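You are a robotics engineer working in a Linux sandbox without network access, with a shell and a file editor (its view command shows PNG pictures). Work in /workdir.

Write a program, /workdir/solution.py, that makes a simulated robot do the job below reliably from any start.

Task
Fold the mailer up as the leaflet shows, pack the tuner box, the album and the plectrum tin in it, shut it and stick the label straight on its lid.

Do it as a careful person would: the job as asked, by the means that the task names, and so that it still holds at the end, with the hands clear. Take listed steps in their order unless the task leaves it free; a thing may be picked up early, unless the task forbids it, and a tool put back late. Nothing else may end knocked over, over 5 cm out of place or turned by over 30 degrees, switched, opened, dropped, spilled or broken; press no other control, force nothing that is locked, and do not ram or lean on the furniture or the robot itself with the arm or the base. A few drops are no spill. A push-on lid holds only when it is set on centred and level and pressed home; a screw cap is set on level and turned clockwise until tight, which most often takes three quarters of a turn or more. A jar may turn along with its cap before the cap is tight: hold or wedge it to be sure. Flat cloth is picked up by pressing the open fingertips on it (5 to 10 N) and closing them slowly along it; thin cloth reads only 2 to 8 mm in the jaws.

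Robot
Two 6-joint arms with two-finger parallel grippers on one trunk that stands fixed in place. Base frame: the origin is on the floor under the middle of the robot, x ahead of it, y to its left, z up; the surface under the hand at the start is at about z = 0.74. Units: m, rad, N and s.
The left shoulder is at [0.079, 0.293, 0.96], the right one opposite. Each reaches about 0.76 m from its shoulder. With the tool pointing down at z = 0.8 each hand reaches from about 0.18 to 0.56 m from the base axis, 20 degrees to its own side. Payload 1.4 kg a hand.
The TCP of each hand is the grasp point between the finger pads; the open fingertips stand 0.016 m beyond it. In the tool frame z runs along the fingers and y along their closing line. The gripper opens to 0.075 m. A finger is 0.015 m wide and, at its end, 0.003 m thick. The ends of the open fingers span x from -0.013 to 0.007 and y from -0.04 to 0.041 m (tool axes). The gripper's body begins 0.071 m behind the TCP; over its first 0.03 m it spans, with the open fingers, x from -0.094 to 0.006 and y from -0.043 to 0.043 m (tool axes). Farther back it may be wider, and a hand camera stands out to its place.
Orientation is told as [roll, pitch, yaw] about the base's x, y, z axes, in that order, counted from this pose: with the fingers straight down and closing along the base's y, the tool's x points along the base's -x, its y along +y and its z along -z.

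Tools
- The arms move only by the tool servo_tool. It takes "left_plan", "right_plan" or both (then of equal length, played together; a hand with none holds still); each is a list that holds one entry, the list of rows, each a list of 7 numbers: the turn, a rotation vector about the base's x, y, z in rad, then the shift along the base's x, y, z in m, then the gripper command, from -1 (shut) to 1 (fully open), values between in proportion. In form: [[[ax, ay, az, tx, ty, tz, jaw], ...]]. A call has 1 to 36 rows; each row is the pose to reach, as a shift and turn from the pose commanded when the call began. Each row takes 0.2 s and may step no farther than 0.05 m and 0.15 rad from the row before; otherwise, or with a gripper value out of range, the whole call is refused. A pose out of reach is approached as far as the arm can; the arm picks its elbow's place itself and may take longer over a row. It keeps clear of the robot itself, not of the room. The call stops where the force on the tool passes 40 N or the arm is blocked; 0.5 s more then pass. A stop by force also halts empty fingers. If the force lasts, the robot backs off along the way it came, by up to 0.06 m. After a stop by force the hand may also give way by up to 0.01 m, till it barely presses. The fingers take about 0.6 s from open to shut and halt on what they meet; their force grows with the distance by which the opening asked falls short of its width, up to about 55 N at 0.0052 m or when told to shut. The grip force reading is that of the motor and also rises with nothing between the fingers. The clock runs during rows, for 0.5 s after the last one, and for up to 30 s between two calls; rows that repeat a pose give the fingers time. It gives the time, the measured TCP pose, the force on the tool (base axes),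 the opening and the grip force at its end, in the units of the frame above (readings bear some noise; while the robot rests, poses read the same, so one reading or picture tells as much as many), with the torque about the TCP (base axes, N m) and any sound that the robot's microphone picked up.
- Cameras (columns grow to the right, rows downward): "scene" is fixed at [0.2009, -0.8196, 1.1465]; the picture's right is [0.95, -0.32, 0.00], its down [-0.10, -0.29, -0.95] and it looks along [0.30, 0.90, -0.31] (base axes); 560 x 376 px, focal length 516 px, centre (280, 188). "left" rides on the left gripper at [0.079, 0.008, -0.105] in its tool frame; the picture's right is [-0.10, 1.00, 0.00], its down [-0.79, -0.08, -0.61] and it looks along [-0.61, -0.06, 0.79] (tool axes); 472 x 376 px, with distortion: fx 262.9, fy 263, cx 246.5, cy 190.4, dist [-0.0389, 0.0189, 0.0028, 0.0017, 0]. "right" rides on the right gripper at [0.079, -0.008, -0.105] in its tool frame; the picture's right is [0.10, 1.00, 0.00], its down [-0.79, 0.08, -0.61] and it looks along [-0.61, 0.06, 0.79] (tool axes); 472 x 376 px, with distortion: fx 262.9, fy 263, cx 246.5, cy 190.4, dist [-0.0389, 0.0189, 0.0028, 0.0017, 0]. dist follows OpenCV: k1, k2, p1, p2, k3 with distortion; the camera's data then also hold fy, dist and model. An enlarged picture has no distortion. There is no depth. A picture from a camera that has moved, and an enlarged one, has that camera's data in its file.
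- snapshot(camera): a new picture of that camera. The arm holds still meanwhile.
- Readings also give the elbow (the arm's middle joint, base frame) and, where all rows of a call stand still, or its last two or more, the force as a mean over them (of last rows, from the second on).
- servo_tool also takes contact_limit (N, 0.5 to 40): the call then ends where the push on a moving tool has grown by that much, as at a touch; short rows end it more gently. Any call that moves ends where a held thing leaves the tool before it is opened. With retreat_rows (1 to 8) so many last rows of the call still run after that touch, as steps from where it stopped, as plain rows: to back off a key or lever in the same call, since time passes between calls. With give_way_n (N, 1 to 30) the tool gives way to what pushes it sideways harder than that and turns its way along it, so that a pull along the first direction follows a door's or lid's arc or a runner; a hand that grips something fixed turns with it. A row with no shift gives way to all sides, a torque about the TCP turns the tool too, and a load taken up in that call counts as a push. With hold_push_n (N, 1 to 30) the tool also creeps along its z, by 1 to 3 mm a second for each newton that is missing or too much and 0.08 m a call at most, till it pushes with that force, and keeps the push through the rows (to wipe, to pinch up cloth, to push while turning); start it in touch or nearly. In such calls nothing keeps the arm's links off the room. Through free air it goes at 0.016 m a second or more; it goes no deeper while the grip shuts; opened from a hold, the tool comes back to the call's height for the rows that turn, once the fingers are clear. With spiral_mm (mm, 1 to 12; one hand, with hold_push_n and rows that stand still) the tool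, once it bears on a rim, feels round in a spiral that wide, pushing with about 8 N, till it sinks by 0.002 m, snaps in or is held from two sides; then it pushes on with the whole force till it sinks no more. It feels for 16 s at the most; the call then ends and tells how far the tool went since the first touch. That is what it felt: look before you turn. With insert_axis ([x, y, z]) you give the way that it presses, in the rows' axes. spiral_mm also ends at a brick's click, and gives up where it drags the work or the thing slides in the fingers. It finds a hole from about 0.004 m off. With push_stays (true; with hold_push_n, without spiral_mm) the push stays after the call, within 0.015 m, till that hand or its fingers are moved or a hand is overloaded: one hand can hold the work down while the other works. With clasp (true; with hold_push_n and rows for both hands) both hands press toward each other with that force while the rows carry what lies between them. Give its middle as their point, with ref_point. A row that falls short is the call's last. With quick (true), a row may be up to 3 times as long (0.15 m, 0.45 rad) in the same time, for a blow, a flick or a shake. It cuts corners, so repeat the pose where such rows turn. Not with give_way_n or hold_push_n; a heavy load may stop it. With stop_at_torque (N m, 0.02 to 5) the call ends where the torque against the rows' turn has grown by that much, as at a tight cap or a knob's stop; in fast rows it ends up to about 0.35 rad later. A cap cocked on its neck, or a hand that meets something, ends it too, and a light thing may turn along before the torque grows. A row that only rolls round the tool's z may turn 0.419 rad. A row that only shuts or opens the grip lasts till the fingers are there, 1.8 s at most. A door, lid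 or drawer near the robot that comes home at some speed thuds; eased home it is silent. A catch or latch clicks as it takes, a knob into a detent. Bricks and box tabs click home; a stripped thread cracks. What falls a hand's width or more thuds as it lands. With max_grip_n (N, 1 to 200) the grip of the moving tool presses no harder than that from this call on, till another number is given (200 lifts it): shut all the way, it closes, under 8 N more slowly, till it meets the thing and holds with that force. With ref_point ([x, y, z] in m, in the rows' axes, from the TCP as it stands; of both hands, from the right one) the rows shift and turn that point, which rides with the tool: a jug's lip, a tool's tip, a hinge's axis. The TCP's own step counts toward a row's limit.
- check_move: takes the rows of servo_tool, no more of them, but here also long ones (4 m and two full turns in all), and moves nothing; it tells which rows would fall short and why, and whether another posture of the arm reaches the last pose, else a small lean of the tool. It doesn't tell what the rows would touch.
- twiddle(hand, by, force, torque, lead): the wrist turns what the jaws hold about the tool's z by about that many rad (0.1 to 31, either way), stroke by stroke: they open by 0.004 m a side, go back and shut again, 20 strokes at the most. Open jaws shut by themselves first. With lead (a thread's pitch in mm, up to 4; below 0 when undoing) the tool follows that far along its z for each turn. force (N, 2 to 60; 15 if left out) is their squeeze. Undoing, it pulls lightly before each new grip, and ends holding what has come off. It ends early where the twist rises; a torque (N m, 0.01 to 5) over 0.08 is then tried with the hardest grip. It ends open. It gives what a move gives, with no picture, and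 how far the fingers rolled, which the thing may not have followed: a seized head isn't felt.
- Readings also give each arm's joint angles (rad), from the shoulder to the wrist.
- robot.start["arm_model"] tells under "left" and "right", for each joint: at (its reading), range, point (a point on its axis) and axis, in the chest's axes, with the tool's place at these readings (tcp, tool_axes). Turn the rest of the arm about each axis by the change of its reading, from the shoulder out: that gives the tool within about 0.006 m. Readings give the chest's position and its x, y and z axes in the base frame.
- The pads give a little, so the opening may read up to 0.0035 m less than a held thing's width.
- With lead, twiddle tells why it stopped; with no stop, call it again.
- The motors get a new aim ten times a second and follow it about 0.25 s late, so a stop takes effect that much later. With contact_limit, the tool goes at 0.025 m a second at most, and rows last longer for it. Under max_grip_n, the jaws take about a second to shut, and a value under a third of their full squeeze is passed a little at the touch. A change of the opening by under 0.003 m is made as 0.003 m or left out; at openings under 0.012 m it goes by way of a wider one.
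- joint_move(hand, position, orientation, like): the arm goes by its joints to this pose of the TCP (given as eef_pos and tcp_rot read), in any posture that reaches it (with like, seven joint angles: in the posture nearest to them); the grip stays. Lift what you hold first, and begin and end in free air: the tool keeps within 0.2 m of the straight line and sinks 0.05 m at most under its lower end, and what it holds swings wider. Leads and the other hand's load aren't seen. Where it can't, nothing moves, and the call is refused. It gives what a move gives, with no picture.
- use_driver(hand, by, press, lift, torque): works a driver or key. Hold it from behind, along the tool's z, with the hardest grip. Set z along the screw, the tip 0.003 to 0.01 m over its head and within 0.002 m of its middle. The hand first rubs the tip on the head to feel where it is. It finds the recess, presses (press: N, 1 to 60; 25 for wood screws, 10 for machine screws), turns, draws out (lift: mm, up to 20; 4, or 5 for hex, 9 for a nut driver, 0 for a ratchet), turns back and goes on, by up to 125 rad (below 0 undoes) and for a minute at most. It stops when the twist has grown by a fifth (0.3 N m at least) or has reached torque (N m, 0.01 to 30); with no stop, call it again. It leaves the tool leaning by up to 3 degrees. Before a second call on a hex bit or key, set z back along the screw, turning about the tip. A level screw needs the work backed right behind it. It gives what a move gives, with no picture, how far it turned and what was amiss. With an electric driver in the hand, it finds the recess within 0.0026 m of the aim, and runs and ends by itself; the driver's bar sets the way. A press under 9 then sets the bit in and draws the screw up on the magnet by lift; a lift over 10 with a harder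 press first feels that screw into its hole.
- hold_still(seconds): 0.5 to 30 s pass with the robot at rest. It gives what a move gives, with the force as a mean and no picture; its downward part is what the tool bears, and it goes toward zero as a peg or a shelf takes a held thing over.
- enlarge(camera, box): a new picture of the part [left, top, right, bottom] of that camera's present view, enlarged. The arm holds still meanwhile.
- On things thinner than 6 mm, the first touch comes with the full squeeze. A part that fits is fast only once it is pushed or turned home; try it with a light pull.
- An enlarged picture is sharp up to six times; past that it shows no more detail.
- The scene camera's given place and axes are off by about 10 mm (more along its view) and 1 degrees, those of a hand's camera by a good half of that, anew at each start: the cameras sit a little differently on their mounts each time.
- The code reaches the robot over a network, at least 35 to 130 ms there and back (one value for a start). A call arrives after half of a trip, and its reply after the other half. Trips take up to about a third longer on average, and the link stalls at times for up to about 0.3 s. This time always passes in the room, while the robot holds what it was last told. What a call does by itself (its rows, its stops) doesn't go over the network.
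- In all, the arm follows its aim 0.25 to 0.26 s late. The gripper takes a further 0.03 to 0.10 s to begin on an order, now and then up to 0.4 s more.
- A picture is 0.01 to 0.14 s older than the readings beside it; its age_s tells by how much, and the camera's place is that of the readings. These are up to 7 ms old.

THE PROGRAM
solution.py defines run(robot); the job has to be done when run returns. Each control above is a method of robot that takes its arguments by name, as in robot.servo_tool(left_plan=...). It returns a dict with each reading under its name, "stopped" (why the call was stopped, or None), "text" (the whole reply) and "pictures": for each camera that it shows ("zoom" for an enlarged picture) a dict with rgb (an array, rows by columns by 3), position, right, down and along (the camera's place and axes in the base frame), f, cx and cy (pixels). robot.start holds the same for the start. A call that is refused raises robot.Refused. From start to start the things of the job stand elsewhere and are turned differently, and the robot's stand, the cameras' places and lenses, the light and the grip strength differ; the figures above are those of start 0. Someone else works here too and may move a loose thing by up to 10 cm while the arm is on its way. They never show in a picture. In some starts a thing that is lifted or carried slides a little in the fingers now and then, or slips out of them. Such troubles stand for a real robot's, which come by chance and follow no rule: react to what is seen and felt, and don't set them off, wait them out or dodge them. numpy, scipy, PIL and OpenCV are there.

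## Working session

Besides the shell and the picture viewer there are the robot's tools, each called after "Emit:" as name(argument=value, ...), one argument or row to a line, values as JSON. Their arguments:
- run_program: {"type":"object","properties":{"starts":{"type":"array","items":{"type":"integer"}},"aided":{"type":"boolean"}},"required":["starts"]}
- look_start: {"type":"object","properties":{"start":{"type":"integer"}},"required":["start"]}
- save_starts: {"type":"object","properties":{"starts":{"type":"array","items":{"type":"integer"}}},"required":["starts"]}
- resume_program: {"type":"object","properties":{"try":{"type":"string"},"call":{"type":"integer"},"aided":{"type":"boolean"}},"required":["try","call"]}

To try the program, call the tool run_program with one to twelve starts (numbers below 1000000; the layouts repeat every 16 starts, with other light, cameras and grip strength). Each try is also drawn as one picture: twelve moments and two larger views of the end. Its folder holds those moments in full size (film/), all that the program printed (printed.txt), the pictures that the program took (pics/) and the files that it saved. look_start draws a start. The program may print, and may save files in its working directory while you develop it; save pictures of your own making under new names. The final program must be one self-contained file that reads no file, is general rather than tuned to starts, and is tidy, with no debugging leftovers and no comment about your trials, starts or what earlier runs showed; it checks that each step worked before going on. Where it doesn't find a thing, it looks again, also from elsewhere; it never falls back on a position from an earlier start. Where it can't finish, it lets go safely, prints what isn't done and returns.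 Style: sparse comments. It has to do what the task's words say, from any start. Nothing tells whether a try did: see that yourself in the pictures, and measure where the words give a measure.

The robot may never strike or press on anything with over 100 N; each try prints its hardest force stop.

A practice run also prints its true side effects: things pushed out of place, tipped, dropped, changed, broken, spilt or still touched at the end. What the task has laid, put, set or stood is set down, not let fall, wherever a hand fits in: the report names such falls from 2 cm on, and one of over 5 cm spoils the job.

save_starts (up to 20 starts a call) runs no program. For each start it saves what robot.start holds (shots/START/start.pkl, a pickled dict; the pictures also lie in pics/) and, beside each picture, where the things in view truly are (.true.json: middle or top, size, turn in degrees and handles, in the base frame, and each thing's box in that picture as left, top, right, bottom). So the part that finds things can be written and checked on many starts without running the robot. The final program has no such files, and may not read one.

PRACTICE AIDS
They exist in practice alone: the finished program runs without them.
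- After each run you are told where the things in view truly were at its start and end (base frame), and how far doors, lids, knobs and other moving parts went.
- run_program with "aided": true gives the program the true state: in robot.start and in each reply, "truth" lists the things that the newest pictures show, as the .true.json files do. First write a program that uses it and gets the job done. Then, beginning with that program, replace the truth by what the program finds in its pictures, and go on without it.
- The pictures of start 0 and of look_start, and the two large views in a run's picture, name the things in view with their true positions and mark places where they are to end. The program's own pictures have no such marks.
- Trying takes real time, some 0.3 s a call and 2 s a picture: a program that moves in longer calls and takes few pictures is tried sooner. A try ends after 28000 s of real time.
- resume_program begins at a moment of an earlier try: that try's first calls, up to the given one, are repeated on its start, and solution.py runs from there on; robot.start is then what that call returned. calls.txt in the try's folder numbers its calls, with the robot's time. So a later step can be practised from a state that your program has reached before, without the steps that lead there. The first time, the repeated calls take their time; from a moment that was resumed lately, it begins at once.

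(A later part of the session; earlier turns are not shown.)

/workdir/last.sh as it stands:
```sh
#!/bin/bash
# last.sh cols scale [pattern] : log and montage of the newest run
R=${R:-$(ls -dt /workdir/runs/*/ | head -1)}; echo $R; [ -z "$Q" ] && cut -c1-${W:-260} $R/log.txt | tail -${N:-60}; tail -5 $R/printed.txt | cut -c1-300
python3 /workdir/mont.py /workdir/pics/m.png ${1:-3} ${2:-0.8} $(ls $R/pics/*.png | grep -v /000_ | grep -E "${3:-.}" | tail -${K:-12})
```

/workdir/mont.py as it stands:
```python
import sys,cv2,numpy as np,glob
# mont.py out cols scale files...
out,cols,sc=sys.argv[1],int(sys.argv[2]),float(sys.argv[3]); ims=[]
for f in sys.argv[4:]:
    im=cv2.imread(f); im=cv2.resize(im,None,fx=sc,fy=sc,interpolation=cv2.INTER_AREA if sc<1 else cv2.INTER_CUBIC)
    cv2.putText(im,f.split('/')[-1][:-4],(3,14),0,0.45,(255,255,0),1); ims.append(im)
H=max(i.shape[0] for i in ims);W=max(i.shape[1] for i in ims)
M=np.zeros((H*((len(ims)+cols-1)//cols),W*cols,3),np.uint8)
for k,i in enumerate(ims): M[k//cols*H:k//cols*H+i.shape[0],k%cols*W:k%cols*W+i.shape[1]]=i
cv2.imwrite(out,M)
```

Emit:
resume_program(
  try="023_start3",
  call=31,
  aided=true,
)

```text
start 3: the program ran to its end; ended at 155 s after 64 calls; force stops 0; side effects: none; picture: runs/030_start3/film.png
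truly, at the start (base frame, m): mailer middle [0.364, -0.008, 0.741], turned -90.0 degrees; tuner box middle [0.432, 0.293, 0.749], turned 22.0 degrees; mailer inside top [0.368, -0.008, 0.743], turned -90.0 degrees; album middle [0.573, 0.24, 0.748], turned 86.0 degrees; plectrum tin middle [0.256, 0.31, 0.748], turned -111.0 degrees; label middle [0.484, -0.266, 0.815], turned -97.0 degrees; mailer front wall middle [0.266, -0.007, 0.741], turned to 0.0 degrees (shut 90.0, open 0.0); mailer right front ear middle [0.266, -0.142, 0.741], turned to -0.0 degrees (shut 90.0, open 0.0); mailer left inner wall middle [0.365, 0.201, 0.741], turned to 0.0 degrees (shut 90.0, open 0.0); mailer right outer wall middle [0.362, -0.148, 0.741], turned to 0.0 degrees (shut 90.0, open 0.0); mailer left wall top middle [0.365, 0.167, 0.741], turned to 0.0 degrees (shut 90.0, open 0.0); mailer right wall top middle [0.362, -0.183, 0.741], turned to 0.0 degrees (shut 90.0, open 0.0); mailer left outer wall middle [0.365, 0.132, 0.741], turned to 0.0 degrees (shut 90.0, open 0.0); mailer left front ear middle [0.268, 0.128, 0.741], turned to -0.0 degrees (shut 90.0, open 0.0); mailer right inner wall middle [0.362, -0.217, 0.741], turned to 0.0 degrees (shut 90.0, open 0.0); mailer back wall middle [0.462, -0.009, 0.741], turned to -0.0 degrees (shut 90.0, open 0.0)
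truly, at the end (base frame, m): mailer middle [0.359, -0.005, 0.742], turned -91.0 degrees; tuner box middle [0.432, 0.293, 0.749], turned 22.0 degrees; mailer inside top [0.363, -0.005, 0.743], turned -91.0 degrees; album middle [0.573, 0.24, 0.748], turned 86.0 degrees; plectrum tin middle [0.256, 0.31, 0.748], turned -111.0 degrees; label middle [0.484, -0.266, 0.815], turned -97.0 degrees; mailer right inner wall middle [0.357, -0.213, 0.75], turned to 15.6 degrees (shut 90.0, open 0.0); mailer right wall top middle [0.357, -0.18, 0.742], turned to 0.8 degrees (shut 90.0, open 0.0); mailer right outer wall middle [0.357, -0.145, 0.742], turned to -0.0 degrees (shut 90.0, open 0.0); mailer right front ear middle [0.261, -0.139, 0.743], turned to -0.0 degrees (shut 90.0, open 0.0); mailer right back ear middle [0.454, -0.141, 0.742], turned to 0.1 degrees (shut 90.0, open 0.0); label feeder middle [0.51, -0.269, 0.777], turned -97.0 degrees; mailer front wall middle [0.261, -0.004, 0.743], turned to 2.7 degrees (shut 90.0, open 0.0); mailer right lid wing middle [0.554, -0.128, 0.742], turned to 0.0 degrees (shut 90.0, open 0.0); mailer back wall middle [0.457, -0.006, 0.742], turned to -0.0 degrees (shut 90.0, open 0.0); mailer left inner wall middle [0.361, 0.202, 0.751], turned to 18.8 degrees (shut 90.0, open 0.0)
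truly, parts that move: mailer front wall turns from 90 (shut) to 0 (open) degrees: 0 at the start, 0 to 2.7 on the way, 2.7 at the end; mailer right front ear turns from 90 (shut) to 0 (open) degrees: -0 at the start, -0 to -0 on the way, -0 at the end; mailer left inner wall turns from 90 (shut) to 0 (open) degrees: 0 at the start, 0 to 47 on the way, 18.8 at the end; mailer right outer wall turns from 90 (shut) to 0 (open) degrees: 0 at the start, -0.2 to 0.1 on the way, -0 at the end; mailer left wall top turns from 90 (shut) to 0 (open) degrees: 0 at the start, -0.4 to 11.7 on the way, -0.4 at the end; mailer right wall top turns from 90 (shut) to 0 (open) degrees: 0 at the start, 0 to 11.6 on the way, 0.8 at the end; mailer left outer wall turns from 90 (shut) to 0 (open) degrees: 0 at the start, -0.2 to 0.1 on the way, 0 at the end; mailer left front ear turns from 90 (shut) to 0 (open) degrees: -0 at the start, -0 to -0 on the way, 0 at the end
```

```bash
cd /workdir; N=90 ./last.sh 3 0.9 zoom
```

```text
/workdir/runs/030_start3/
front 19.226617282487865 [0. 1. 2. 6.] [ 38.  54.  84.  69.  56. -56.]
   travel left 11 0.041
   sight left 0.87 [-3.5 -2.9  2.6]
41 down l goal [-102.9   57.2    0.6] at [-101.5   53.3    1.2] rot [-1.  -0.2 -0.2] F [-1.1  1.9 17.5] w 0.0749 {}
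42 shut l goal [-102.9   57.2    0.6] at [-100.4   53.2    0.9] rot [-0.9 -0.8  0.4] F [-1.5 -0.6 19.5] w 0.0608 {}
   grip 10.8
43 roll l goal [-98.5  53.2  12.5] at [-94.6  54.    9.5] rot [ 0.3 -0.4 -0.3] F [-2.   1.6 19. ] w 0.0508 {'front': 2.4}
44 roll l goal [-93.1  53.   21.5] at [-77.9  54.8   5.9] rot [-0.  -3.7 -1.2] F [-1.5  0.7 17.5] w 0.0151 {'front': 2.5}
    45  {'front': 2.5} ([0.36, -0.008, 0.742], -90.0, 0)
    47  {'front': 2.5} ([0.36, -0.008, 0.742], -90.0, 0)
== saved prised call 47 t 77.5
bear_l 13.950369518458846 [0. 0. 1. 5.] [ 41.  59.  71.  58. 135.  35.]
   travel left 8 0.076
   sight left 0.76 [ 0.5  0.7 -1.4]
55 down l goal [ 90.1 135.8  -4.5] at [ 93.2 134.8  -2.8] rot [-0.5 -0.9 -0.3] F [-1.1  0.5 17.8] w 0.0749 {'front': 2.5}
56 shut l goal [ 90.1 135.8  -4.5] at [ 92.8 133.8  -2.7] rot [-0.7 -0.7 -0.3] F [-2.5  1.3 19.2] w 0.0659 {'front': 2.6}
   grip 11.7
57 roll l goal [ 92.9 131.7   9.9] at [ 92.8 128.6  11.5] rot [-0.9  0.3  0.1] F [-0.6  2.5 21. ] w 0.0644 {'bear_l': 26.1, 'front': 2.6}
58 roll l goal [ 93.1 125.8  19.9] at [ 93.2 122.7  21.9] rot [-0.4  0.3 -0.1] F [-1.9  4.7 21.7] w 0.0583 {'bear_l': 47.4, 'front': 2.6}
    59  {'bear_l': 47.4, 'front': 2.6} ([0.359, -0.006, 0.742], -91.0, 0)
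    61  {'bear_l': 16.8, 'front': 2.6} ([0.359, -0.006, 0.741], -91.0, 0)
inner_l 14.505123703988321 [0. 0. 1. 5.] [ 39.  42. 106.  45. 132.  36.]
   travel left 6 0.034
   sight left 0.67 [-6.7  0.5  0.7]
71 down l goal [-11.6 208.8  -3.1] at [ -8.3 208.5  -2.5] rot [-0.1 -0.2 -0.3] F [ 1.7 -1.8 20.3] w 0.0749 {'bear_l': 16.8, 'front': 2.6}
72 shut l goal [-11.6 208.8  -3.1] at [ -8.2 208.1  -2.6] rot [-0.3 -0.5 -0.2] F [ 1.6 -0.1 19.8] w 0.0659 {'top_l': 0.6, 'bear_l': 16.8, 'front': 2.6}
   grip 11.5
73 roll l goal [ -8.1 206.   10. ] at [ -8.3 203.3   9.8] rot [-1.5  0.8  0. ] F [-1.4  2.7 21.1] w 0.0652 {'inner_l': 12.6, 'top_l': 11.7, 'bear_l': 16.8, 'front': 2.6}
74 roll l goal [ -7.9 200.1  19.9] at [ -8.1 196.7  20.4] rot [-0.9  0.4  0.1] F [-0.   3.9 22.8] w 0.059 {'inner_l': 47.0, 'top_l': 1.3, 'bear_l': 16.8, 'front': 2.6}
    75  {'inner_l': 47.0, 'top_l': 1.2, 'bear_l': 16.8, 'front': 2.6} ([0.359, -0.005, 0.742], -91.0, 0)
    77  {'inner_l': 18.8, 'bear_l': 16.8, 'front': 2.6} ([0.359, -0.005, 0.742], -91.0, 0)
   travel left 7 0.038
inner_r 16.932635696658654 [0. 1. 1. 5.] [ 42.  35. 119.  32. 137.  36.]
   travel right 8 0.035
   sight right 0.58 [ 1.5 -0.2 -0.2]
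88 down r goal [  -1.8 -209.7    1.7] at [  -0.1 -209.     2.8] rot [0.2 0.2 0.2] F [ 2.3 -0.3 19.1] w 0.0749 {'top_r': 0.5, 'front': 2.6, 'inner_l': 18.8}
89 shut r goal [  -1.8 -209.7    1.7] at [  -0.5 -205.8    2.1] rot [1.2 0.2 0.2] F [ 1.4  0.2 19.5] w 0.0655 {'front': 2.6, 'inner_l': 18.8}
   grip 11.9
90 roll r goal [  -0.2 -203.7   14.3] at [   1.  -200.4   15.8] rot [ 0.7  0.1 -0.3] F [-1.3 -4.  24.2] w 0.0648 {'inner_r': 13.2, 'top_r': 11.6, 'front': 2.7, 'inner_l': 18.8}
91 roll r goal [   0.1 -197.9   24.1] at [   1.9 -193.8   26.7] rot [ 0.5 -0.8 -0.1] F [-2.1 -3.6 24. ] w 0.0616 {'inner_r': 40.9, 'top_r': 6.1, 'front': 2.7, 'inner_l': 18.8}
    92  {'inner_r': 41.0, 'top_r': 6.0, 'front': 2.7, 'inner_l': 18.8} ([0.359, -0.005, 0.742], -91.0, 0)
    94  {'inner_r': 15.6, 'top_r': 0.8, 'front': 2.7, 'inner_l': 18.8} ([0.359, -0.005, 0.742], -91.0, 0)
    95  {'inner_r': 15.6, 'top_r': 0.8, 'front': 2.7, 'inner_l': 18.8} ([0.359, -0.005, 0.742], -91.0, 0)
```

View /workdir/pics/m.png

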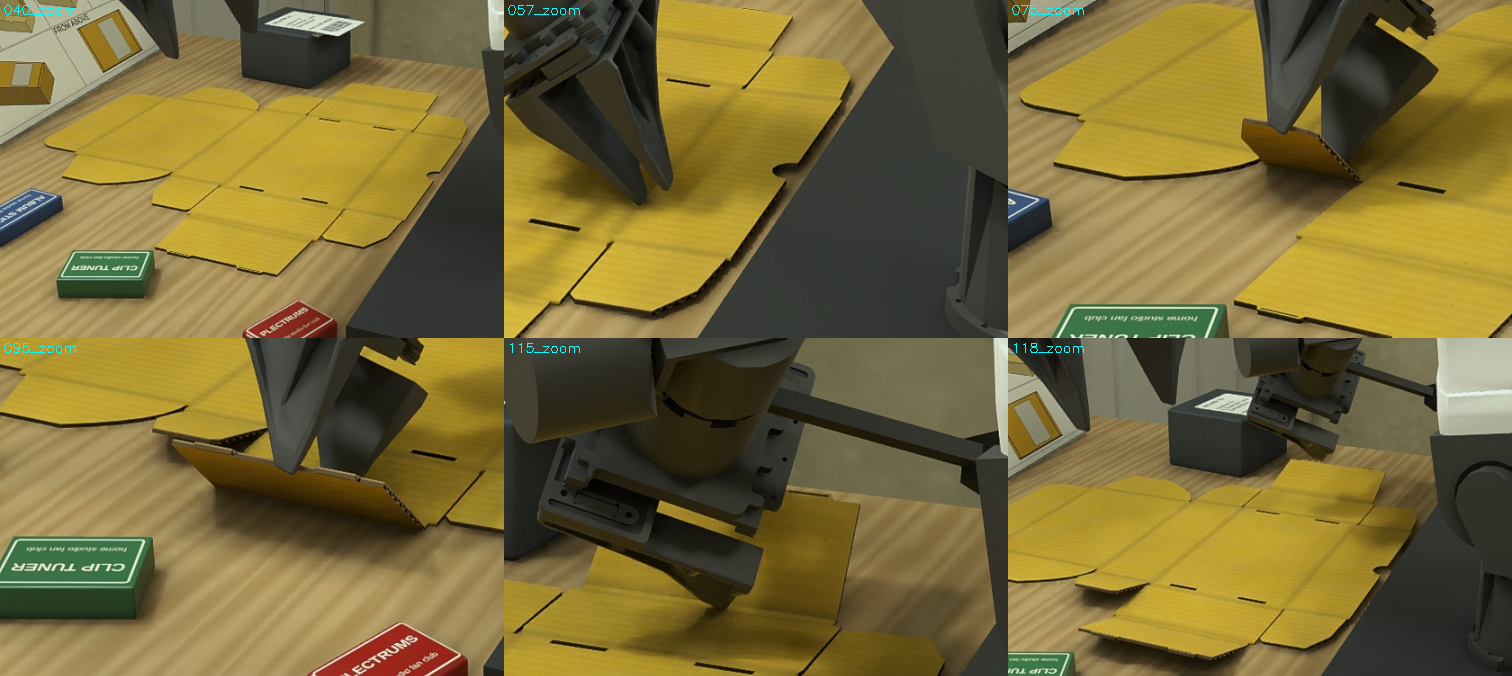

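```bash
cd /workdir; ls; cat srcs; wc -l src/*.py
```

```text
__pycache__
exp
last.sh
lay.py
lib.py
mk.sh
mont.py
pics
runs
shots
solution.py
src
srcs
start0
t.py
top.py
top2.py
src/base.py src/motion.py src/vision.py src/plan.py src/world.py src/hands.py src/job.py src/dev.py
   91 src/base.py
   98 src/dev.py
  160 src/hands.py
  125 src/job.py
  212 src/motion.py
  200 src/plan.py
  267 src/vision.py
  152 src/world.py
 1305 total
```

```bash
cd /workdir; cat src/base.py src/motion.py
```

```text
import re

import numpy as np
import cv2
from scipy.spatial.transform import Rotation as Rot
from scipy.optimize import least_squares

X, Y, Z = np.eye(3)
DOWN = np.diag([-1.0, 1.0, -1.0])
D = np.pi / 180


def rv(v):
    return cv2.Rodrigues(np.asarray(v, float))[0]


def logr(R):
    return Rot.from_matrix(R).as_rotvec()


def unit(v):
    v = np.asarray(v, float)
    return v / np.linalg.norm(v)


def pose(R, p):
    T = np.eye(4)
    T[:3, :3], T[:3, 3] = R, p
    return T


def inv(T):
    return pose(T[:3, :3].T, -T[:3, :3].T @ T[:3, 3])


def app(T, P):
    return np.asarray(P, float) @ T[:3, :3].T + T[:3, 3]


def turn(axis, point, angle):
    R = rv(np.asarray(axis, float) * angle)
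    return pose(R, np.asarray(point, float) - R @ point)


class Chain:
    """Forward and inverse kinematics of one arm."""

    def __init__(self, model, chest):
        self.idx = [i for i, a in enumerate(model["axis"]) if np.linalg.norm(a) > 0.5]
        self.axis = [unit(model["axis"][i]) for i in self.idx]
        self.point = [np.array(model["point"][i]) + chest for i in self.idx]
        self.q0 = np.array(model["at"])[self.idx]
        self.lo, self.hi = np.array(model["range"])[self.idx].T
        U, _, V = np.linalg.svd(np.array(model["tool_axes"]).T)
        self.T0 = pose(U @ V, np.array(model["tcp"]) + chest)

    def fk(self, q, jac=False):
        T, axes, points = np.eye(4), [], []
        for a, p, d in zip(self.axis, self.point, q - self.q0):
            axes.append(T[:3, :3] @ a)
            points.append(app(T, p))
            T = T @ turn(a, p, d)
        T = T @ self.T0
        if not jac:
            return T
        axes, points = np.array(axes), np.array(points)
        return T, np.vstack([np.cross(axes, T[:3, 3] - points).T, axes.T]), points

    def batch(self, Q):
        """Turns, tip places, joint points and joint axes for many postures."""
        R, t, points, axes = np.eye(3)[None], np.zeros((len(Q), 3)), [], []
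        for a, p, d in zip(self.axis, self.point, (Q - self.q0).T[..., None, None]):
            K = np.array([[0, -a[2], a[1]], [a[2], 0, -a[0]], [-a[1], a[0], 0]])
            points.append(R @ p + t)
            R = R @ (np.eye(3) + np.sin(d) * K + (1 - np.cos(d)) * (K @ K))
            axes.append(R @ a)
            t = points[-1] - R @ p
        return R @ self.T0[:3, :3], R @ self.T0[:3, 3] + t, np.stack(points, 1), np.stack(axes, 1)

    def ik(self, T, q=None, margin=0.03):
        q = (self.q0 if q is None else q).copy()
        w = np.array([1, 1, 1, 0.2, 0.2, 0.2])
        for _ in range(60):
            F, J, _ = self.fk(q, True)
            e = w * np.r_[T[:3, 3] - F[:3, 3], logr(T[:3, :3] @ F[:3, :3].T)]
            if np.linalg.norm(e) < 2e-5:
                break
            J = J * w[:, None]
            dq = np.linalg.solve(J.T @ J + (1e-5 + 0.02 * np.linalg.norm(e)) * np.eye(6), J.T @ e)
            q = np.clip(q + dq / max(1, np.abs(dq).max() / 0.4), self.lo + margin, self.hi - margin)
        return q, np.linalg.norm(e)


SIDES = ("left", "right")
LAG = np.array([0.006, 0.028, 0.019, 0.025, 0.021, 0.020])  # rad a joint trails by friction
KP = np.array([80.0, 80.0, 80.0, 10.0, 10.0, 10.0])  # N m / rad
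SAG = np.array([0, 0, 0.14, 0.33, 0.06, 0]) * D  # rad / N m
FLEX = np.array([0.12, 0.1, 0.08, 0.25, 0.4, 0]) * D  # rad / N m under a push
LASH = np.array([0.13, 0.1, 0.06, 0.1, 0.12, 0.25]) * D
TIP = 0.016
NO_PUSH = np.zeros(3)


def tool(z, x, p):
    """Fingertip pose at p with the fingers along z and the camera's side toward x."""
    z = unit(z)
    x = unit(np.asarray(x, float) - z * np.dot(x, z))
    return pose(np.c_[x, np.cross(z, x), z], p)


def shift(T, d):
    return pose(T[:3, :3], T[:3, 3] + d)


def blend(A, B, t):
    w = logr(B[:3, :3] @ A[:3, :3].T)
    return pose(rv(w * t) @ A[:3, :3], A[:3, 3] + t * (B[:3, 3] - A[:3, 3]))


def gap(A, B):
    return np.linalg.norm(A[:3, 3] - B[:3, 3]), np.linalg.norm(logr(A[:3, :3] @ B[:3, :3].T))


TO_TIP = pose(np.eye(3), [0, 0, TIP])


class Arm:
    """One arm. Poses are those of the fingertips; at and goal are true ones, cmd is the motors' own."""

    def __init__(self, name, start):
        self.name = name
        self.side = 1 if name == "left" else -1
        self.chain = Chain(start["arm_model"][name], np.array(start["chest position"]))
        self.chain.T0 = self.chain.T0 @ TO_TIP
        self.zero = np.zeros(6)  # joint zero errors
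        self.mount = np.zeros(6)  # camera mount error
        self.lead = np.zeros(6)  # how far each joint's friction is taken up, -1 to 1
        self.push = NO_PUSH
        self.lever = np.zeros(3)  # where on the hand the push acts
        self.read(start)
        self.opening = self.width
        self.rebase()

    def bend(self, q, lead):
        """What sag and backlash add to the joint readings."""
        T, J, p = self.chain.fk(q, True)
        masses = [(1.0, (p[2] + p[3]) / 2, 3), (0.5, p[4], 4), (0.4, p[5], 5), (0.7, app(T, [-0.04, 0, -0.12]), 6)]
        load = [sum(m * 9.8 * np.cross(c - p[j], -Z) @ J[3:, j] for m, c, k in masses if k > j) for j in range(6)]
        return SAG * load - LASH * np.clip(lead, -1, 1) - FLEX * self.torques(T, J)

    def torques(self, T, J):
        return J.T @ np.r_[self.push, np.cross(T[:3, :3] @ self.lever, self.push)]

    def read(self, r):
        R = Rot.from_euler("xyz", r[self.name + "_tcp_rot"]).as_matrix() @ DOWN
        self.reported = pose(R, r[self.name + "_eef_pos"]) @ TO_TIP
        q = np.array(r[self.name + "_joint angles"])[self.chain.idx]
        self.q_motor = self.chain.ik(self.reported, q, 0)[0]
        self.q = self.q_motor + self.zero + self.bend(self.q_motor, self.lead)
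        self.at = self.chain.fk(self.q)
        self.force = np.array(r[self.name + "_ft_force"])
        self.width = r[self.name + "_width"]

    def rebase(self, cmd=None):
        self.cmd, self.goal, self.q_goal = self.reported if cmd is None else cmd, self.at, self.q
        self.lead, self.push = np.zeros(6), NO_PUSH

    def rest(self, keep_turn=True):
        """Takes the place where the tips have met something as the goal."""
        self.goal = pose((self.goal if keep_turn else self.at)[:3, :3], self.at[:3, 3])
        self.q_goal, self.lead = self.chain.ik(self.goal, self.q)[0], np.zeros(6)

    def command(self, T, push):
        """The command that brings the tips to T, allowing for friction and for the push wanted."""
        q, _ = self.chain.ik(T, self.q_goal)
        self.lead = np.clip(self.lead + (q - self.q_goal) / 0.003, -1, 1)
        self.goal, self.q_goal, self.push = T, q, push
        return self.aim()

    def aim(self):
        T, J, _ = self.chain.fk(self.q_goal, True)
        q = self.q_goal - self.zero - self.bend(self.q_goal, self.lead) + LAG * self.lead + self.torques(T, J) / KP
        return self.chain.fk(np.clip(q, self.chain.lo + 0.015, self.chain.hi - 0.015))

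    def correction(self):
        e = np.clip(self.q_goal - self.q, -0.03, 0.03)
        ahead = self.lead * LAG
        new = np.where(e * ahead > 0, ahead + e, np.sign(e) * LAG * 0.8)
        self.lead = np.where(np.abs(e) > [0.0012, 0.002, 0.002, 0.004, 0.004, 0.008], new, ahead) / LAG
        return self.aim()

    def solids(self, q=None, width=None):
        """Convex pieces that make up the hand, then those of the arm."""
        T, _, p = self.chain.fk(self.q if q is None else q, True)
        hand = [app(T, s) for s in hand_solids(self.width if width is None else width)]
        links = [(p[0] - 0.03 * Z, p[1], 0.05), (p[1], p[2], 0.045), (p[2], p[3], 0.045), (p[3], p[4], 0.042), (p[4], p[5], 0.04)]
        return hand, [np.vstack([a + r * BALL, b + r * BALL]) for a, b, r in links]


def slab(x0, x1, y0, y1, z):
    return [(x, y, z) for x in (x0, x1) for y in (y0, y1)]


BALL = np.array([unit(np.subtract(p, 1)) for p in np.ndindex(3, 3, 3) if p != (1, 1, 1)])
FINGER = [(0, -0.006, 0.003), (-0.027, -0.031, 0.008), (-0.051, -0.052, 0.018), (-0.067, -0.094, 0.026), (-0.085, -0.094, 0.029)]


def hand_solids(width):
    out = []
    for s in (-1, 1):
        cuts = [slab(x, 0.006, s * width / 2, s * (width / 2 + t), z) for z, x, t in FINGER]
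        out += [a + b for a, b in zip(cuts, cuts[1:])]
    half = max(0.046, width / 2 + 0.03)
    out.append(slab(-0.098, 0.006, -half, half, -0.085) + slab(-0.098, 0.006, -0.046, 0.046, -0.11))
    out.append(slab(-0.095, -0.014, -0.03, 0.03, -0.11) + slab(-0.075, -0.014, -0.03, 0.03, -0.17))
    out.append(slab(-0.02, 0.11, -0.02, 0.02, -0.115) + slab(-0.02, 0.11, -0.02, 0.02, -0.15))
    return [np.array(s) for s in out]


class Way:
    """A waypoint: pose, jaw opening and push on the surroundings; None keeps the last."""

    def __init__(self, T=None, opening=None, push=None, speed=0.03):
        self.T, self.opening, self.push, self.speed = T, opening, push, speed


class Body:
    """Both arms, moved by waypoints."""

    def __init__(self, robot):
        self.robot = robot
        self.arms = {h: Arm(h, robot.start) for h in SIDES}
        self.left, self.right = self.arms["left"], self.arms["right"]
        self.reply = robot.start

    def send(self, rows, **options):
        count = len(next(iter(rows.values())))
        for a in range(0, count, 36):
            plans, first = {}, {h: self.arms[h].cmd for h in rows}
            for h, part in rows.items():
                arm, part = self.arms[h], part[a:a + 36]
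                C = arm.cmd @ inv(TO_TIP)
                plans[h + "_plan"] = [[
                    [*map(float, logr(T[:3, :3] @ C[:3, :3].T)), *map(float, (T @ inv(TO_TIP) - C)[:3, 3]),
                     float(np.clip(w / 0.0375 - 1, -1, 1))] for T, w in part]]
                arm.cmd = part[-1][0]
            self.reply = self.robot.servo_tool(**plans, **options)
            for arm in self.arms.values():
                arm.read(self.reply)
            short = re.findall(r"(left|right) hand out of reach.*?\(row (\d+):.*?short by ([\d.]+) m", self.reply["text"])
            if self.reply["stopped"]:
                for h in rows:
                    self.arms[h].rebase()
                return False
            if short:
                k = min(int(row) for _, row, _ in short)
                for h in rows:
                    A, B = (first[h], *[T for T, _ in rows[h][a:]])[k - 1:k + 1]
                    left = sum(float(d) for g, row, d in short if g == h and int(row) == k)
                    self.arms[h].rebase(blend(B, A, min(1.0, left / (gap(A, B)[0] + 1e-6))))
                return False
        return True

    def play(self, rows, **options):
        """Sends commands, with rows put in where a step would be too long."""
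        last = {h: self.arms[h].cmd for h in rows}
        out = {h: [] for h in rows}
        for i in range(len(next(iter(rows.values())))):
            steps = [gap(last[h] @ inv(TO_TIP), rows[h][i][0] @ inv(TO_TIP)) for h in rows]
            n = int(max(max(d / 0.047, a / 0.14) for d, a in steps)) + 1
            for h in rows:
                T, w = rows[h][i]
                out[h] += [(blend(last[h], T, (k + 1) / n), w) for k in range(n)]
                last[h] = T
        return self.send(out, **options)

    def move(self, ways, hold=0, **options):
        """ways maps arms to waypoints; the arms' n-th waypoints are reached together."""
        ways = {a: w if isinstance(w, list) else [w] for a, w in ways.items()}
        rows = {a.name: [] for a in ways}
        for i in range(max(map(len, ways.values()))):
            legs, n = {}, 1
            for a, ws in ways.items():
                w = ws[i] if i < len(ws) else Way()
                T = a.goal if w.T is None else w.T
                push = a.push if w.push is None else np.asarray(w.push, float)
                d, ang = gap(a.goal, T)
                n = max(n, int(np.ceil(max(d / w.speed, ang / 0.12, np.linalg.norm(push - a.push) / 3) - 1e-6)))
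                a.opening = a.opening if w.opening is None else w.opening
                legs[a] = (a.goal, T, a.push, push)
            for a, (A, B, f, g) in legs.items():
                for t in np.arange(1, n + 1) / n:
                    rows[a.name].append((a.command(blend(A, B, t), f + t * (g - f)), a.opening))
        for h in rows:
            rows[h] += rows[h][-1:] * hold
        return self.play(rows, **options)

    def settle(self, *arms, tol=0.0012, tries=3):
        for _ in range(tries):
            off = [a for a in arms if gap(a.at, a.goal)[0] > tol]
            if not off:
                break
            self.play({a.name: [(a.correction(), a.opening)] for a in off})
```

```bash
cd /workdir; cat src/hands.py src/job.py
```

```text
UP = np.array([0, 0, 0.02])
HOLD = 20.0  # N with which a hand holds the mailer down


def ramp(x, xs, ys):
    return float(np.interp(x, xs, ys))


class Block:
    """A box-shaped thing; T is the middle of its underside."""

    def __init__(self, T, size):
        self.T, self.size = T, np.array(size)

    def corners(self):
        a, b, h = self.size / [2, 2, 1]
        return app(self.T, slab(-a, a, -b, b, 0) + slab(-a, a, -b, b, h))

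    def points(self):
        return surface(self.corners(), 0.015)


class Hands(World):
    """Planned moves among the things on the table."""

    def __init__(self, robot):
        super().__init__(robot)
        self.fixed = NOTHING  # points of the label feeder
        self.items = {}

    def other(self, arm):
        return self.right if arm is self.left else self.left

    def spot(self, u, v, z=0.0):
        return app(self.M, [u, v, z])

    def way(self, u, v, z=0.0):
        return self.M[:3, :3] @ unit([u, v, z])

    def frame(self, name, **angles):
        return self.M @ panel_poses({**self.angles, **angles})[name]

    def things(self, skip=(), **angles):
        poses = panel_poses({**self.angles, **angles})
        card = [app(self.M @ poses[n], P) for n, P in PANEL_POINTS.items() if n not in skip]
        P = np.vstack(card + [self.fixed] + [item.points() for item in self.items.values()])
        return P[P[:, 2] > TABLE + 0.005]

    def occupied(self, arm):
        """The points that an arm's motors are told to take up."""
        return arm_points(arm, motor_angles(arm, arm.q_goal[None], arm.push)[0], arm.opening)

    def travel(self, arm, q, opening=None):
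        """Goes to a posture through free air."""
        opening = arm.opening if opening is None else opening
        Q, room = route(arm, arm.q_goal, q, max(opening, arm.opening), self.things(), self.occupied(self.other(arm)))
        log('   travel', arm.name, len(Q), round(room, 3))
        return self.move({arm: [Way(arm.chain.fk(q), opening, NO_PUSH, 0.035) for q in between(Q, 2)[1:]]})

    def park(self, *arms):
        for a in arms:
            self.travel(a, a.chain.ik(self.home(a), a.chain.q0)[0])

    def land(self, arm, T):
        """Comes down from just above T until the tips rest on what lies there."""
        self.move({arm: Way(shift(T, 0.008 * Z), speed=0.015)})
        self.settle(arm)
        self.move({arm: Way(shift(T, -0.004 * Z), speed=0.003)})
        arm.rest()

    def lift_off(self, arm, T):
        self.move({arm: Way(push=NO_PUSH)})
        arm.rest()
        self.move({arm: Way(T, speed=0.02)})

    def plan_hold(self, arm, spots, things, other, brace=NO_PUSH):
        """Where and how a hand can press the mailer down, clear of the other hand's work."""
        choices, lean = [], self.way(0.15, -0.5 * arm.side, -1)
        for p in spots:
            down = Aim(self.spot(*p, THICK), leans=[(Z, lean, 2)], push=brace - HOLD * Z, things=things, other=other)
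            above = Aim(down.at + 0.03 * Z - 0.02 * lean, leans=down.leans, things=self.things(), touch=False, room=0.01)
            choices.append([above, down])
        return Plan(arm, choices, smooth=8)

    def hold(self, plan):
        arm = plan.arm
        self.travel(arm, plan.Q[0], 0.0)
        self.land(arm, plan.poses[1])
        self.move({arm: Way(push=-HOLD * Z)})

    def work(self, arm, ways, **options):
        """Moves one hand; if the other holds the mailer down, it leans against the push."""
        holder = self.other(arm)
        if holder.push[2] > -5:
            return self.move({arm: ways}, **options)
        push, brace = arm.push, []
        for w in ways:
            push = push if w.push is None else np.asarray(w.push, float)
            brace.append(Way(push=holder.push * Z - 0.75 * push * [1, 1, 0]))
        return self.move({arm: ways, holder: brace}, **options)

    def sight(self, arm):
        """Corrects the mailer's place, as this arm sees it."""
        view = self.picture(arm.name)
        C, cov, share = fit_view(view, inv(view.T) @ self.M, self.angles, (10, 6, 3))
        near = app(inv(self.M), arm.at[:3, 3]) * [1, 1, 0]
        e = app(view.T @ C, near) - app(self.M, near)
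        log('   sight', arm.name, round(share, 2), (e * 1000).round(1))
        return e if share > 0.3 else 0 * e

    def approach(self, plan):
        """Goes to a plan's first posture and shifts the plan to where this hand sees the mailer."""
        arm = plan.arm
        self.travel(arm, plan.Q[0], plan.aims[0].opening)
        self.settle(arm, tol=0.002, tries=2)
        e = self.sight(arm)
        plan.poses = [shift(T, e) for T in plan.poses]

    def engage(self, plan):
        """Lands a finger beside an edge and slides it in until it bears on the edge."""
        arm, inward = plan.arm, unit(plan.aims[2].at - plan.aims[1].at)
        self.land(arm, plan.poses[1])
        force = max(plan.aims[2].push @ inward, 5.5)
        for _ in range(4):
            before = arm.at[:3, 3]
            self.work(arm, [Way(push=0.4 * force * inward - 4.5 * Z), Way(shift(arm.goal, 0.004 * inward), push=force * inward - 4 * Z, speed=0.002)])
            beyond = (arm.at[:3, 3] - plan.poses[2][:3, 3]) @ inward
            mshow(self, arm, ('in', round(beyond * 1000, 1)))
            if beyond > 0.008:
                return False
            if (arm.at[:3, 3] - before) @ inward < 0.0015 and beyond > -0.005:
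                break
            arm.rest()
        plan.poses = [shift(T, beyond * inward) for T in plan.poses]
        return True

    def stray(self, arm):
        return arm.at[:3, 3] - arm.goal[:3, 3]

    def catch(self, plan):
        """Gets a flat flap onto a finger."""
        arm, inward = plan.arm, unit(plan.aims[2].at - plan.aims[1].at)
        poses = plan.poses
        for _ in range(3):
            plan.poses = poses
            self.approach(plan)
            if self.engage(plan):
                lift = [Way(shift(plan.poses[k], 0.003 * inward), push=plan.aims[k].push, speed=0.003) for k in (2, 3, 4)]
                self.work(arm, lift)
                mshow(self, arm, 'lift')
                if self.stray(arm) @ inward < 0.008:
                    return
            self.lift_off(arm, shift(arm.at, 0.02 * Z))
        raise Failed("a flap could not be lifted")

    def follow(self, plan, keys, speed=0.008, loaded=True, **options):
        ways = [Way(plan.poses[k], plan.aims[k].opening, plan.aims[k].push * loaded, speed) for k in keys]
        return self.work(plan.arm, ways, **options)


NAME = {1: "l", -1: "r"}


def radians(**angles):
    return {n: a * D for n, a in angles.items()}


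class Job(Hands):
    def prise_plan(self, arm, panel, edge, out, roll=42):
        o, choices = self.way(*out), []
        pivot = app(self.frame(panel), [*edge, THICK]) - 0.069 * o
        for s in (-1, 1):
            def aim(a, up=0.0):
                face = o * np.cos(a * D) + Z * np.sin(a * D)
                leans = [(Y * s, face, 30), (Z, self.way(0.1, 0, -1), 3)]
                return Aim(pivot + up * Z, [0, -s * 0.0375, 0], leans, 0.075, -(HOLD if a else 0) * Z, self.things(),
                           self.occupied(self.other(arm)), touch=not up)
            choices.append([aim(-2.3, 0.03), aim(-2.3), aim(roll / 2), aim(roll)])
        return Plan(arm, choices, smooth=4)

    def prise(self, plan, grip=10):
        """Starts a flat flap: one finger stands beyond its crease, the other is squeezed on its edge and rolled up."""
        arm, far = plan.arm, plan.aims[0].on
        self.approach(plan)
        self.land(arm, plan.poses[1])
        arm.lever = 0.4 * far
        self.move({arm: Way(push=-HOLD * Z)}); mshow(self, arm, 'down')
        self.move({arm: Way(opening=0.0)}, hold=3, max_grip_n=grip); mshow(self, arm, 'shut')
        log('   grip', self.reply[arm.name + "_grip_force"])
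        arm.rest()
        on = unit(far) * arm.width / 2
        pivot, inward = app(arm.goal, on), unit(arm.goal[:3, :3] @ far * [1, 1, 0])
        arm.lever = 1.2 * on
        for k in (2, 3):
            ways = []
            for t in np.linspace(0.25, 1, 4):
                R = blend(plan.poses[k - 1], plan.poses[k], t)[:3, :3]
                ways.append(Way(pose(R, pivot - R @ on), push=2 * (k - 2 + t) * inward - HOLD * Z))
            self.move({arm: ways}); mshow(self, arm, 'roll')
        return arm.width
    def hook(self, panel, edge, out, s, opening, keys):
        """Aims for one finger that takes a flat flap by its edge and swings it up.

        A key is (hinge angles, how far in from the edge, force along the flap, force across it, undercut)."""
        on, o, lean = [0, s * opening / 2, 0], self.way(*out), self.way(0.1, 0, -1)
        start, leans = app(self.frame(panel), [*edge, 0]) + 0.005 * o, [(Y * s, unit(o - 0.14 * Z), 25), (Z, lean, 4)]
        aims = [Aim(start + 0.03 * Z, on, leans, opening, things=self.things(), touch=False),
                Aim(start, on, leans, opening, -8 * Z, self.things())]
        for angles, inward, along, across, undercut in keys:
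            T = self.frame(panel, **angles)
            face = (Y * s, o * np.cos(undercut * D) - Z * np.sin(undercut * D), ramp(T[2, 2], [0.3, 0.9], [8, 20]))
            at = app(T, [*(np.array(edge) - inward * np.array(out)), 0])
            aims.append(Aim(at, on, [face, (Z, lean, 4)], opening, T[:3, :3] @ [*(-along * np.array(out)), across], self.things([panel], **angles)))
        return aims

    def pinch(self, panel, place, along, s, angles, opening=0.0, back=0.0, push=NO_PUSH, on=0, skip=(), firm=25):
        """The aim for fingers astride a flap, pointing along it."""
        T = self.frame(panel, **angles)
        z = T[:3, :3] @ unit([*along, 0])
        at = app(T, [*place, MID * (1 - abs(on))]) - back * z
        return Aim(at, [0, -on * s * opening / 2, 0], [(Y * s, T[:3, 2], 25), (Z, z, firm)], opening, push, self.things([panel, *skip], **angles))

    def front_plan(self):
        arm, choices = self.left, []
        for s in (-1, 1):
            keys = [(radians(front=a), 0, ramp(a, [30, 65], [7.5, 2]), ramp(a, [0, 10], [0.5, 4.5]), ramp(a, [0, 20], [8, 14]))
                    for a in (0, 5, 10, 20, 30, 45, 60)]
            keys.append((radians(front=75), 0.008, 0, 4.5, 14))
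            aims = self.hook("front", (-0.129, 0.055), (-1, 0), s, 0.04, keys)
            grasp = ("front", (-0.1, 0.055), (1, -0.62), -s)
            aims.append(self.pinch(*grasp, radians(front=80), 0.04, push=self.way(1, 0, 0.15) * 4, on=1))
            aims += [self.pinch(*grasp, radians(front=a), push=-ramp(a, [80, 100], [0, 8]) * Z) for a in (80, 95, 110, 125, 137, 149)]
            choices.append(aims)
        return Plan(arm, choices, smooth=5)

    def front_ear_plan(self, arm):
        k, ear = arm.side, "fear_" + NAME[arm.side]
        grasp = (ear, (-0.099, k * 0.146), (1, 0), -k)
        now, front = self.angles[ear] / D, min(self.angles["front"] / D, 88)
        aims = [self.pinch(*grasp, {}, 0.035, back) for back in (0.05, 0.0)]
        aims += [self.pinch(*grasp, radians(**{ear: a}, front=front)) for a in (now, 20, 45, 70, 92, 112, 132, 152)]
        aims.append(self.pinch(*grasp, radians(**{ear: 92}, front=front), 0.03, 0.05))
        return Plan(arm, [aims], smooth=1)

    def back_ear_plan(self, arm):
        k, ear = arm.side, "bear_" + NAME[arm.side]
        keys = [(radians(**{ear: a}), ramp(a, [60, 90], [0, 0.012]), ramp(a, [30, 70], [4, 0]), ramp(a, [0, 10], [0.5, 2]), ramp(a, [0, 20], [8, 14]))
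                for a in (0, 5, 10, 20, 35, 50, 70, 90, 110, 130, 152)]
        return Plan(arm, [self.hook(ear, (0.09, k * 0.167), (0, k), s, 0.04, keys) for s in (-1, 1)], smooth=5)

    def back_plan(self, arm):
        k, ear, choices = arm.side, "bear_" + NAME[arm.side], []
        for s in (-1, 1):
            def aim(a, opening=0.0, back=0.0, force=0.0, down=0.0):
                tilt = (ramp(a, [0, 90], [0, 40]) - a) * D
                angles = radians(back=a, **{ear: 90 if a else self.angles[ear] / D})
                T = self.frame(ear, **angles)
                place = (0.097, k * 0.15)
                push = force * unit(np.cross(self.way(0, -1), app(T, [*place, 0]) - self.spot(0.0665, 0, MID))) - down * Z
                return self.pinch(ear, place, (np.sin(tilt), -k * np.cos(tilt)), s, angles, opening, back, push, firm=6)
            choices.append([aim(0, 0.04, 0.04), aim(0, 0.04), aim(0)] + [aim(a, force=6) for a in (12, 30, 50, 70, 85)] + [aim(91, down=14)])
        return Plan(arm, choices, smooth=3)

    def side_plan(self, arm):
        k, n, choices = arm.side, NAME[arm.side], []
        outer, top, inner, u = "outer_" + n, "top_" + n, "inner_" + n, -0.005

        def shape(a, b):
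            return radians(**{outer: a, top: min(b / 2, 90), inner: b - min(b / 2, 90)})
        for s in (-1, 1):
            keys = [(shape(a, min(a, 14)), ramp(a, [55, 80], [0, 0.012]), ramp(a, [35, 70], [3.5, 0]), ramp(a, [0, 8], [0.5, 1.8]), ramp(a, [0, 20], [8, 14]))
                    for a in (0, 3, 7, 15, 28, 42, 58, 74, 90)]
            keys += [(shape(90, b), ramp(b, [20, 90], [0.012, 0.022]), 0, 3.5, ramp(b, [20, 90], [12, 0])) for b in (35, 55, 75, 95)]
            aims = self.hook(inner, (u, k * 0.24), (0, k), s, 0.04, keys)
            o, lean = self.way(0, k), self.way(0.2, 0, -1)
            for b, opening, force in ((97, 0.008, 3.5), (97, 0.058, 3.5), (115, None, 4), (135, None, 4), (155, None, 3), (170, None, 0), (180, 0.0, 0)):
                T = self.frame(inner, **shape(90, b))
                at = app(T, [u, k * 0.22, 0])
                opening = (self.spot(0, k * 0.1105) - at) @ o if opening is None else opening
                aims.append(Aim(at, [0, -s * max(opening, 0.01 * (b > 170)) / 2, 0], [(Y * s, o, 25), (Z, lean, 4)], opening, -force * Z,
                                self.things([outer, top, inner, "fear_" + n, "bear_" + n], **shape(90, b))))
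            choices.append(aims)
        return Plan(arm, choices, smooth=5)
```

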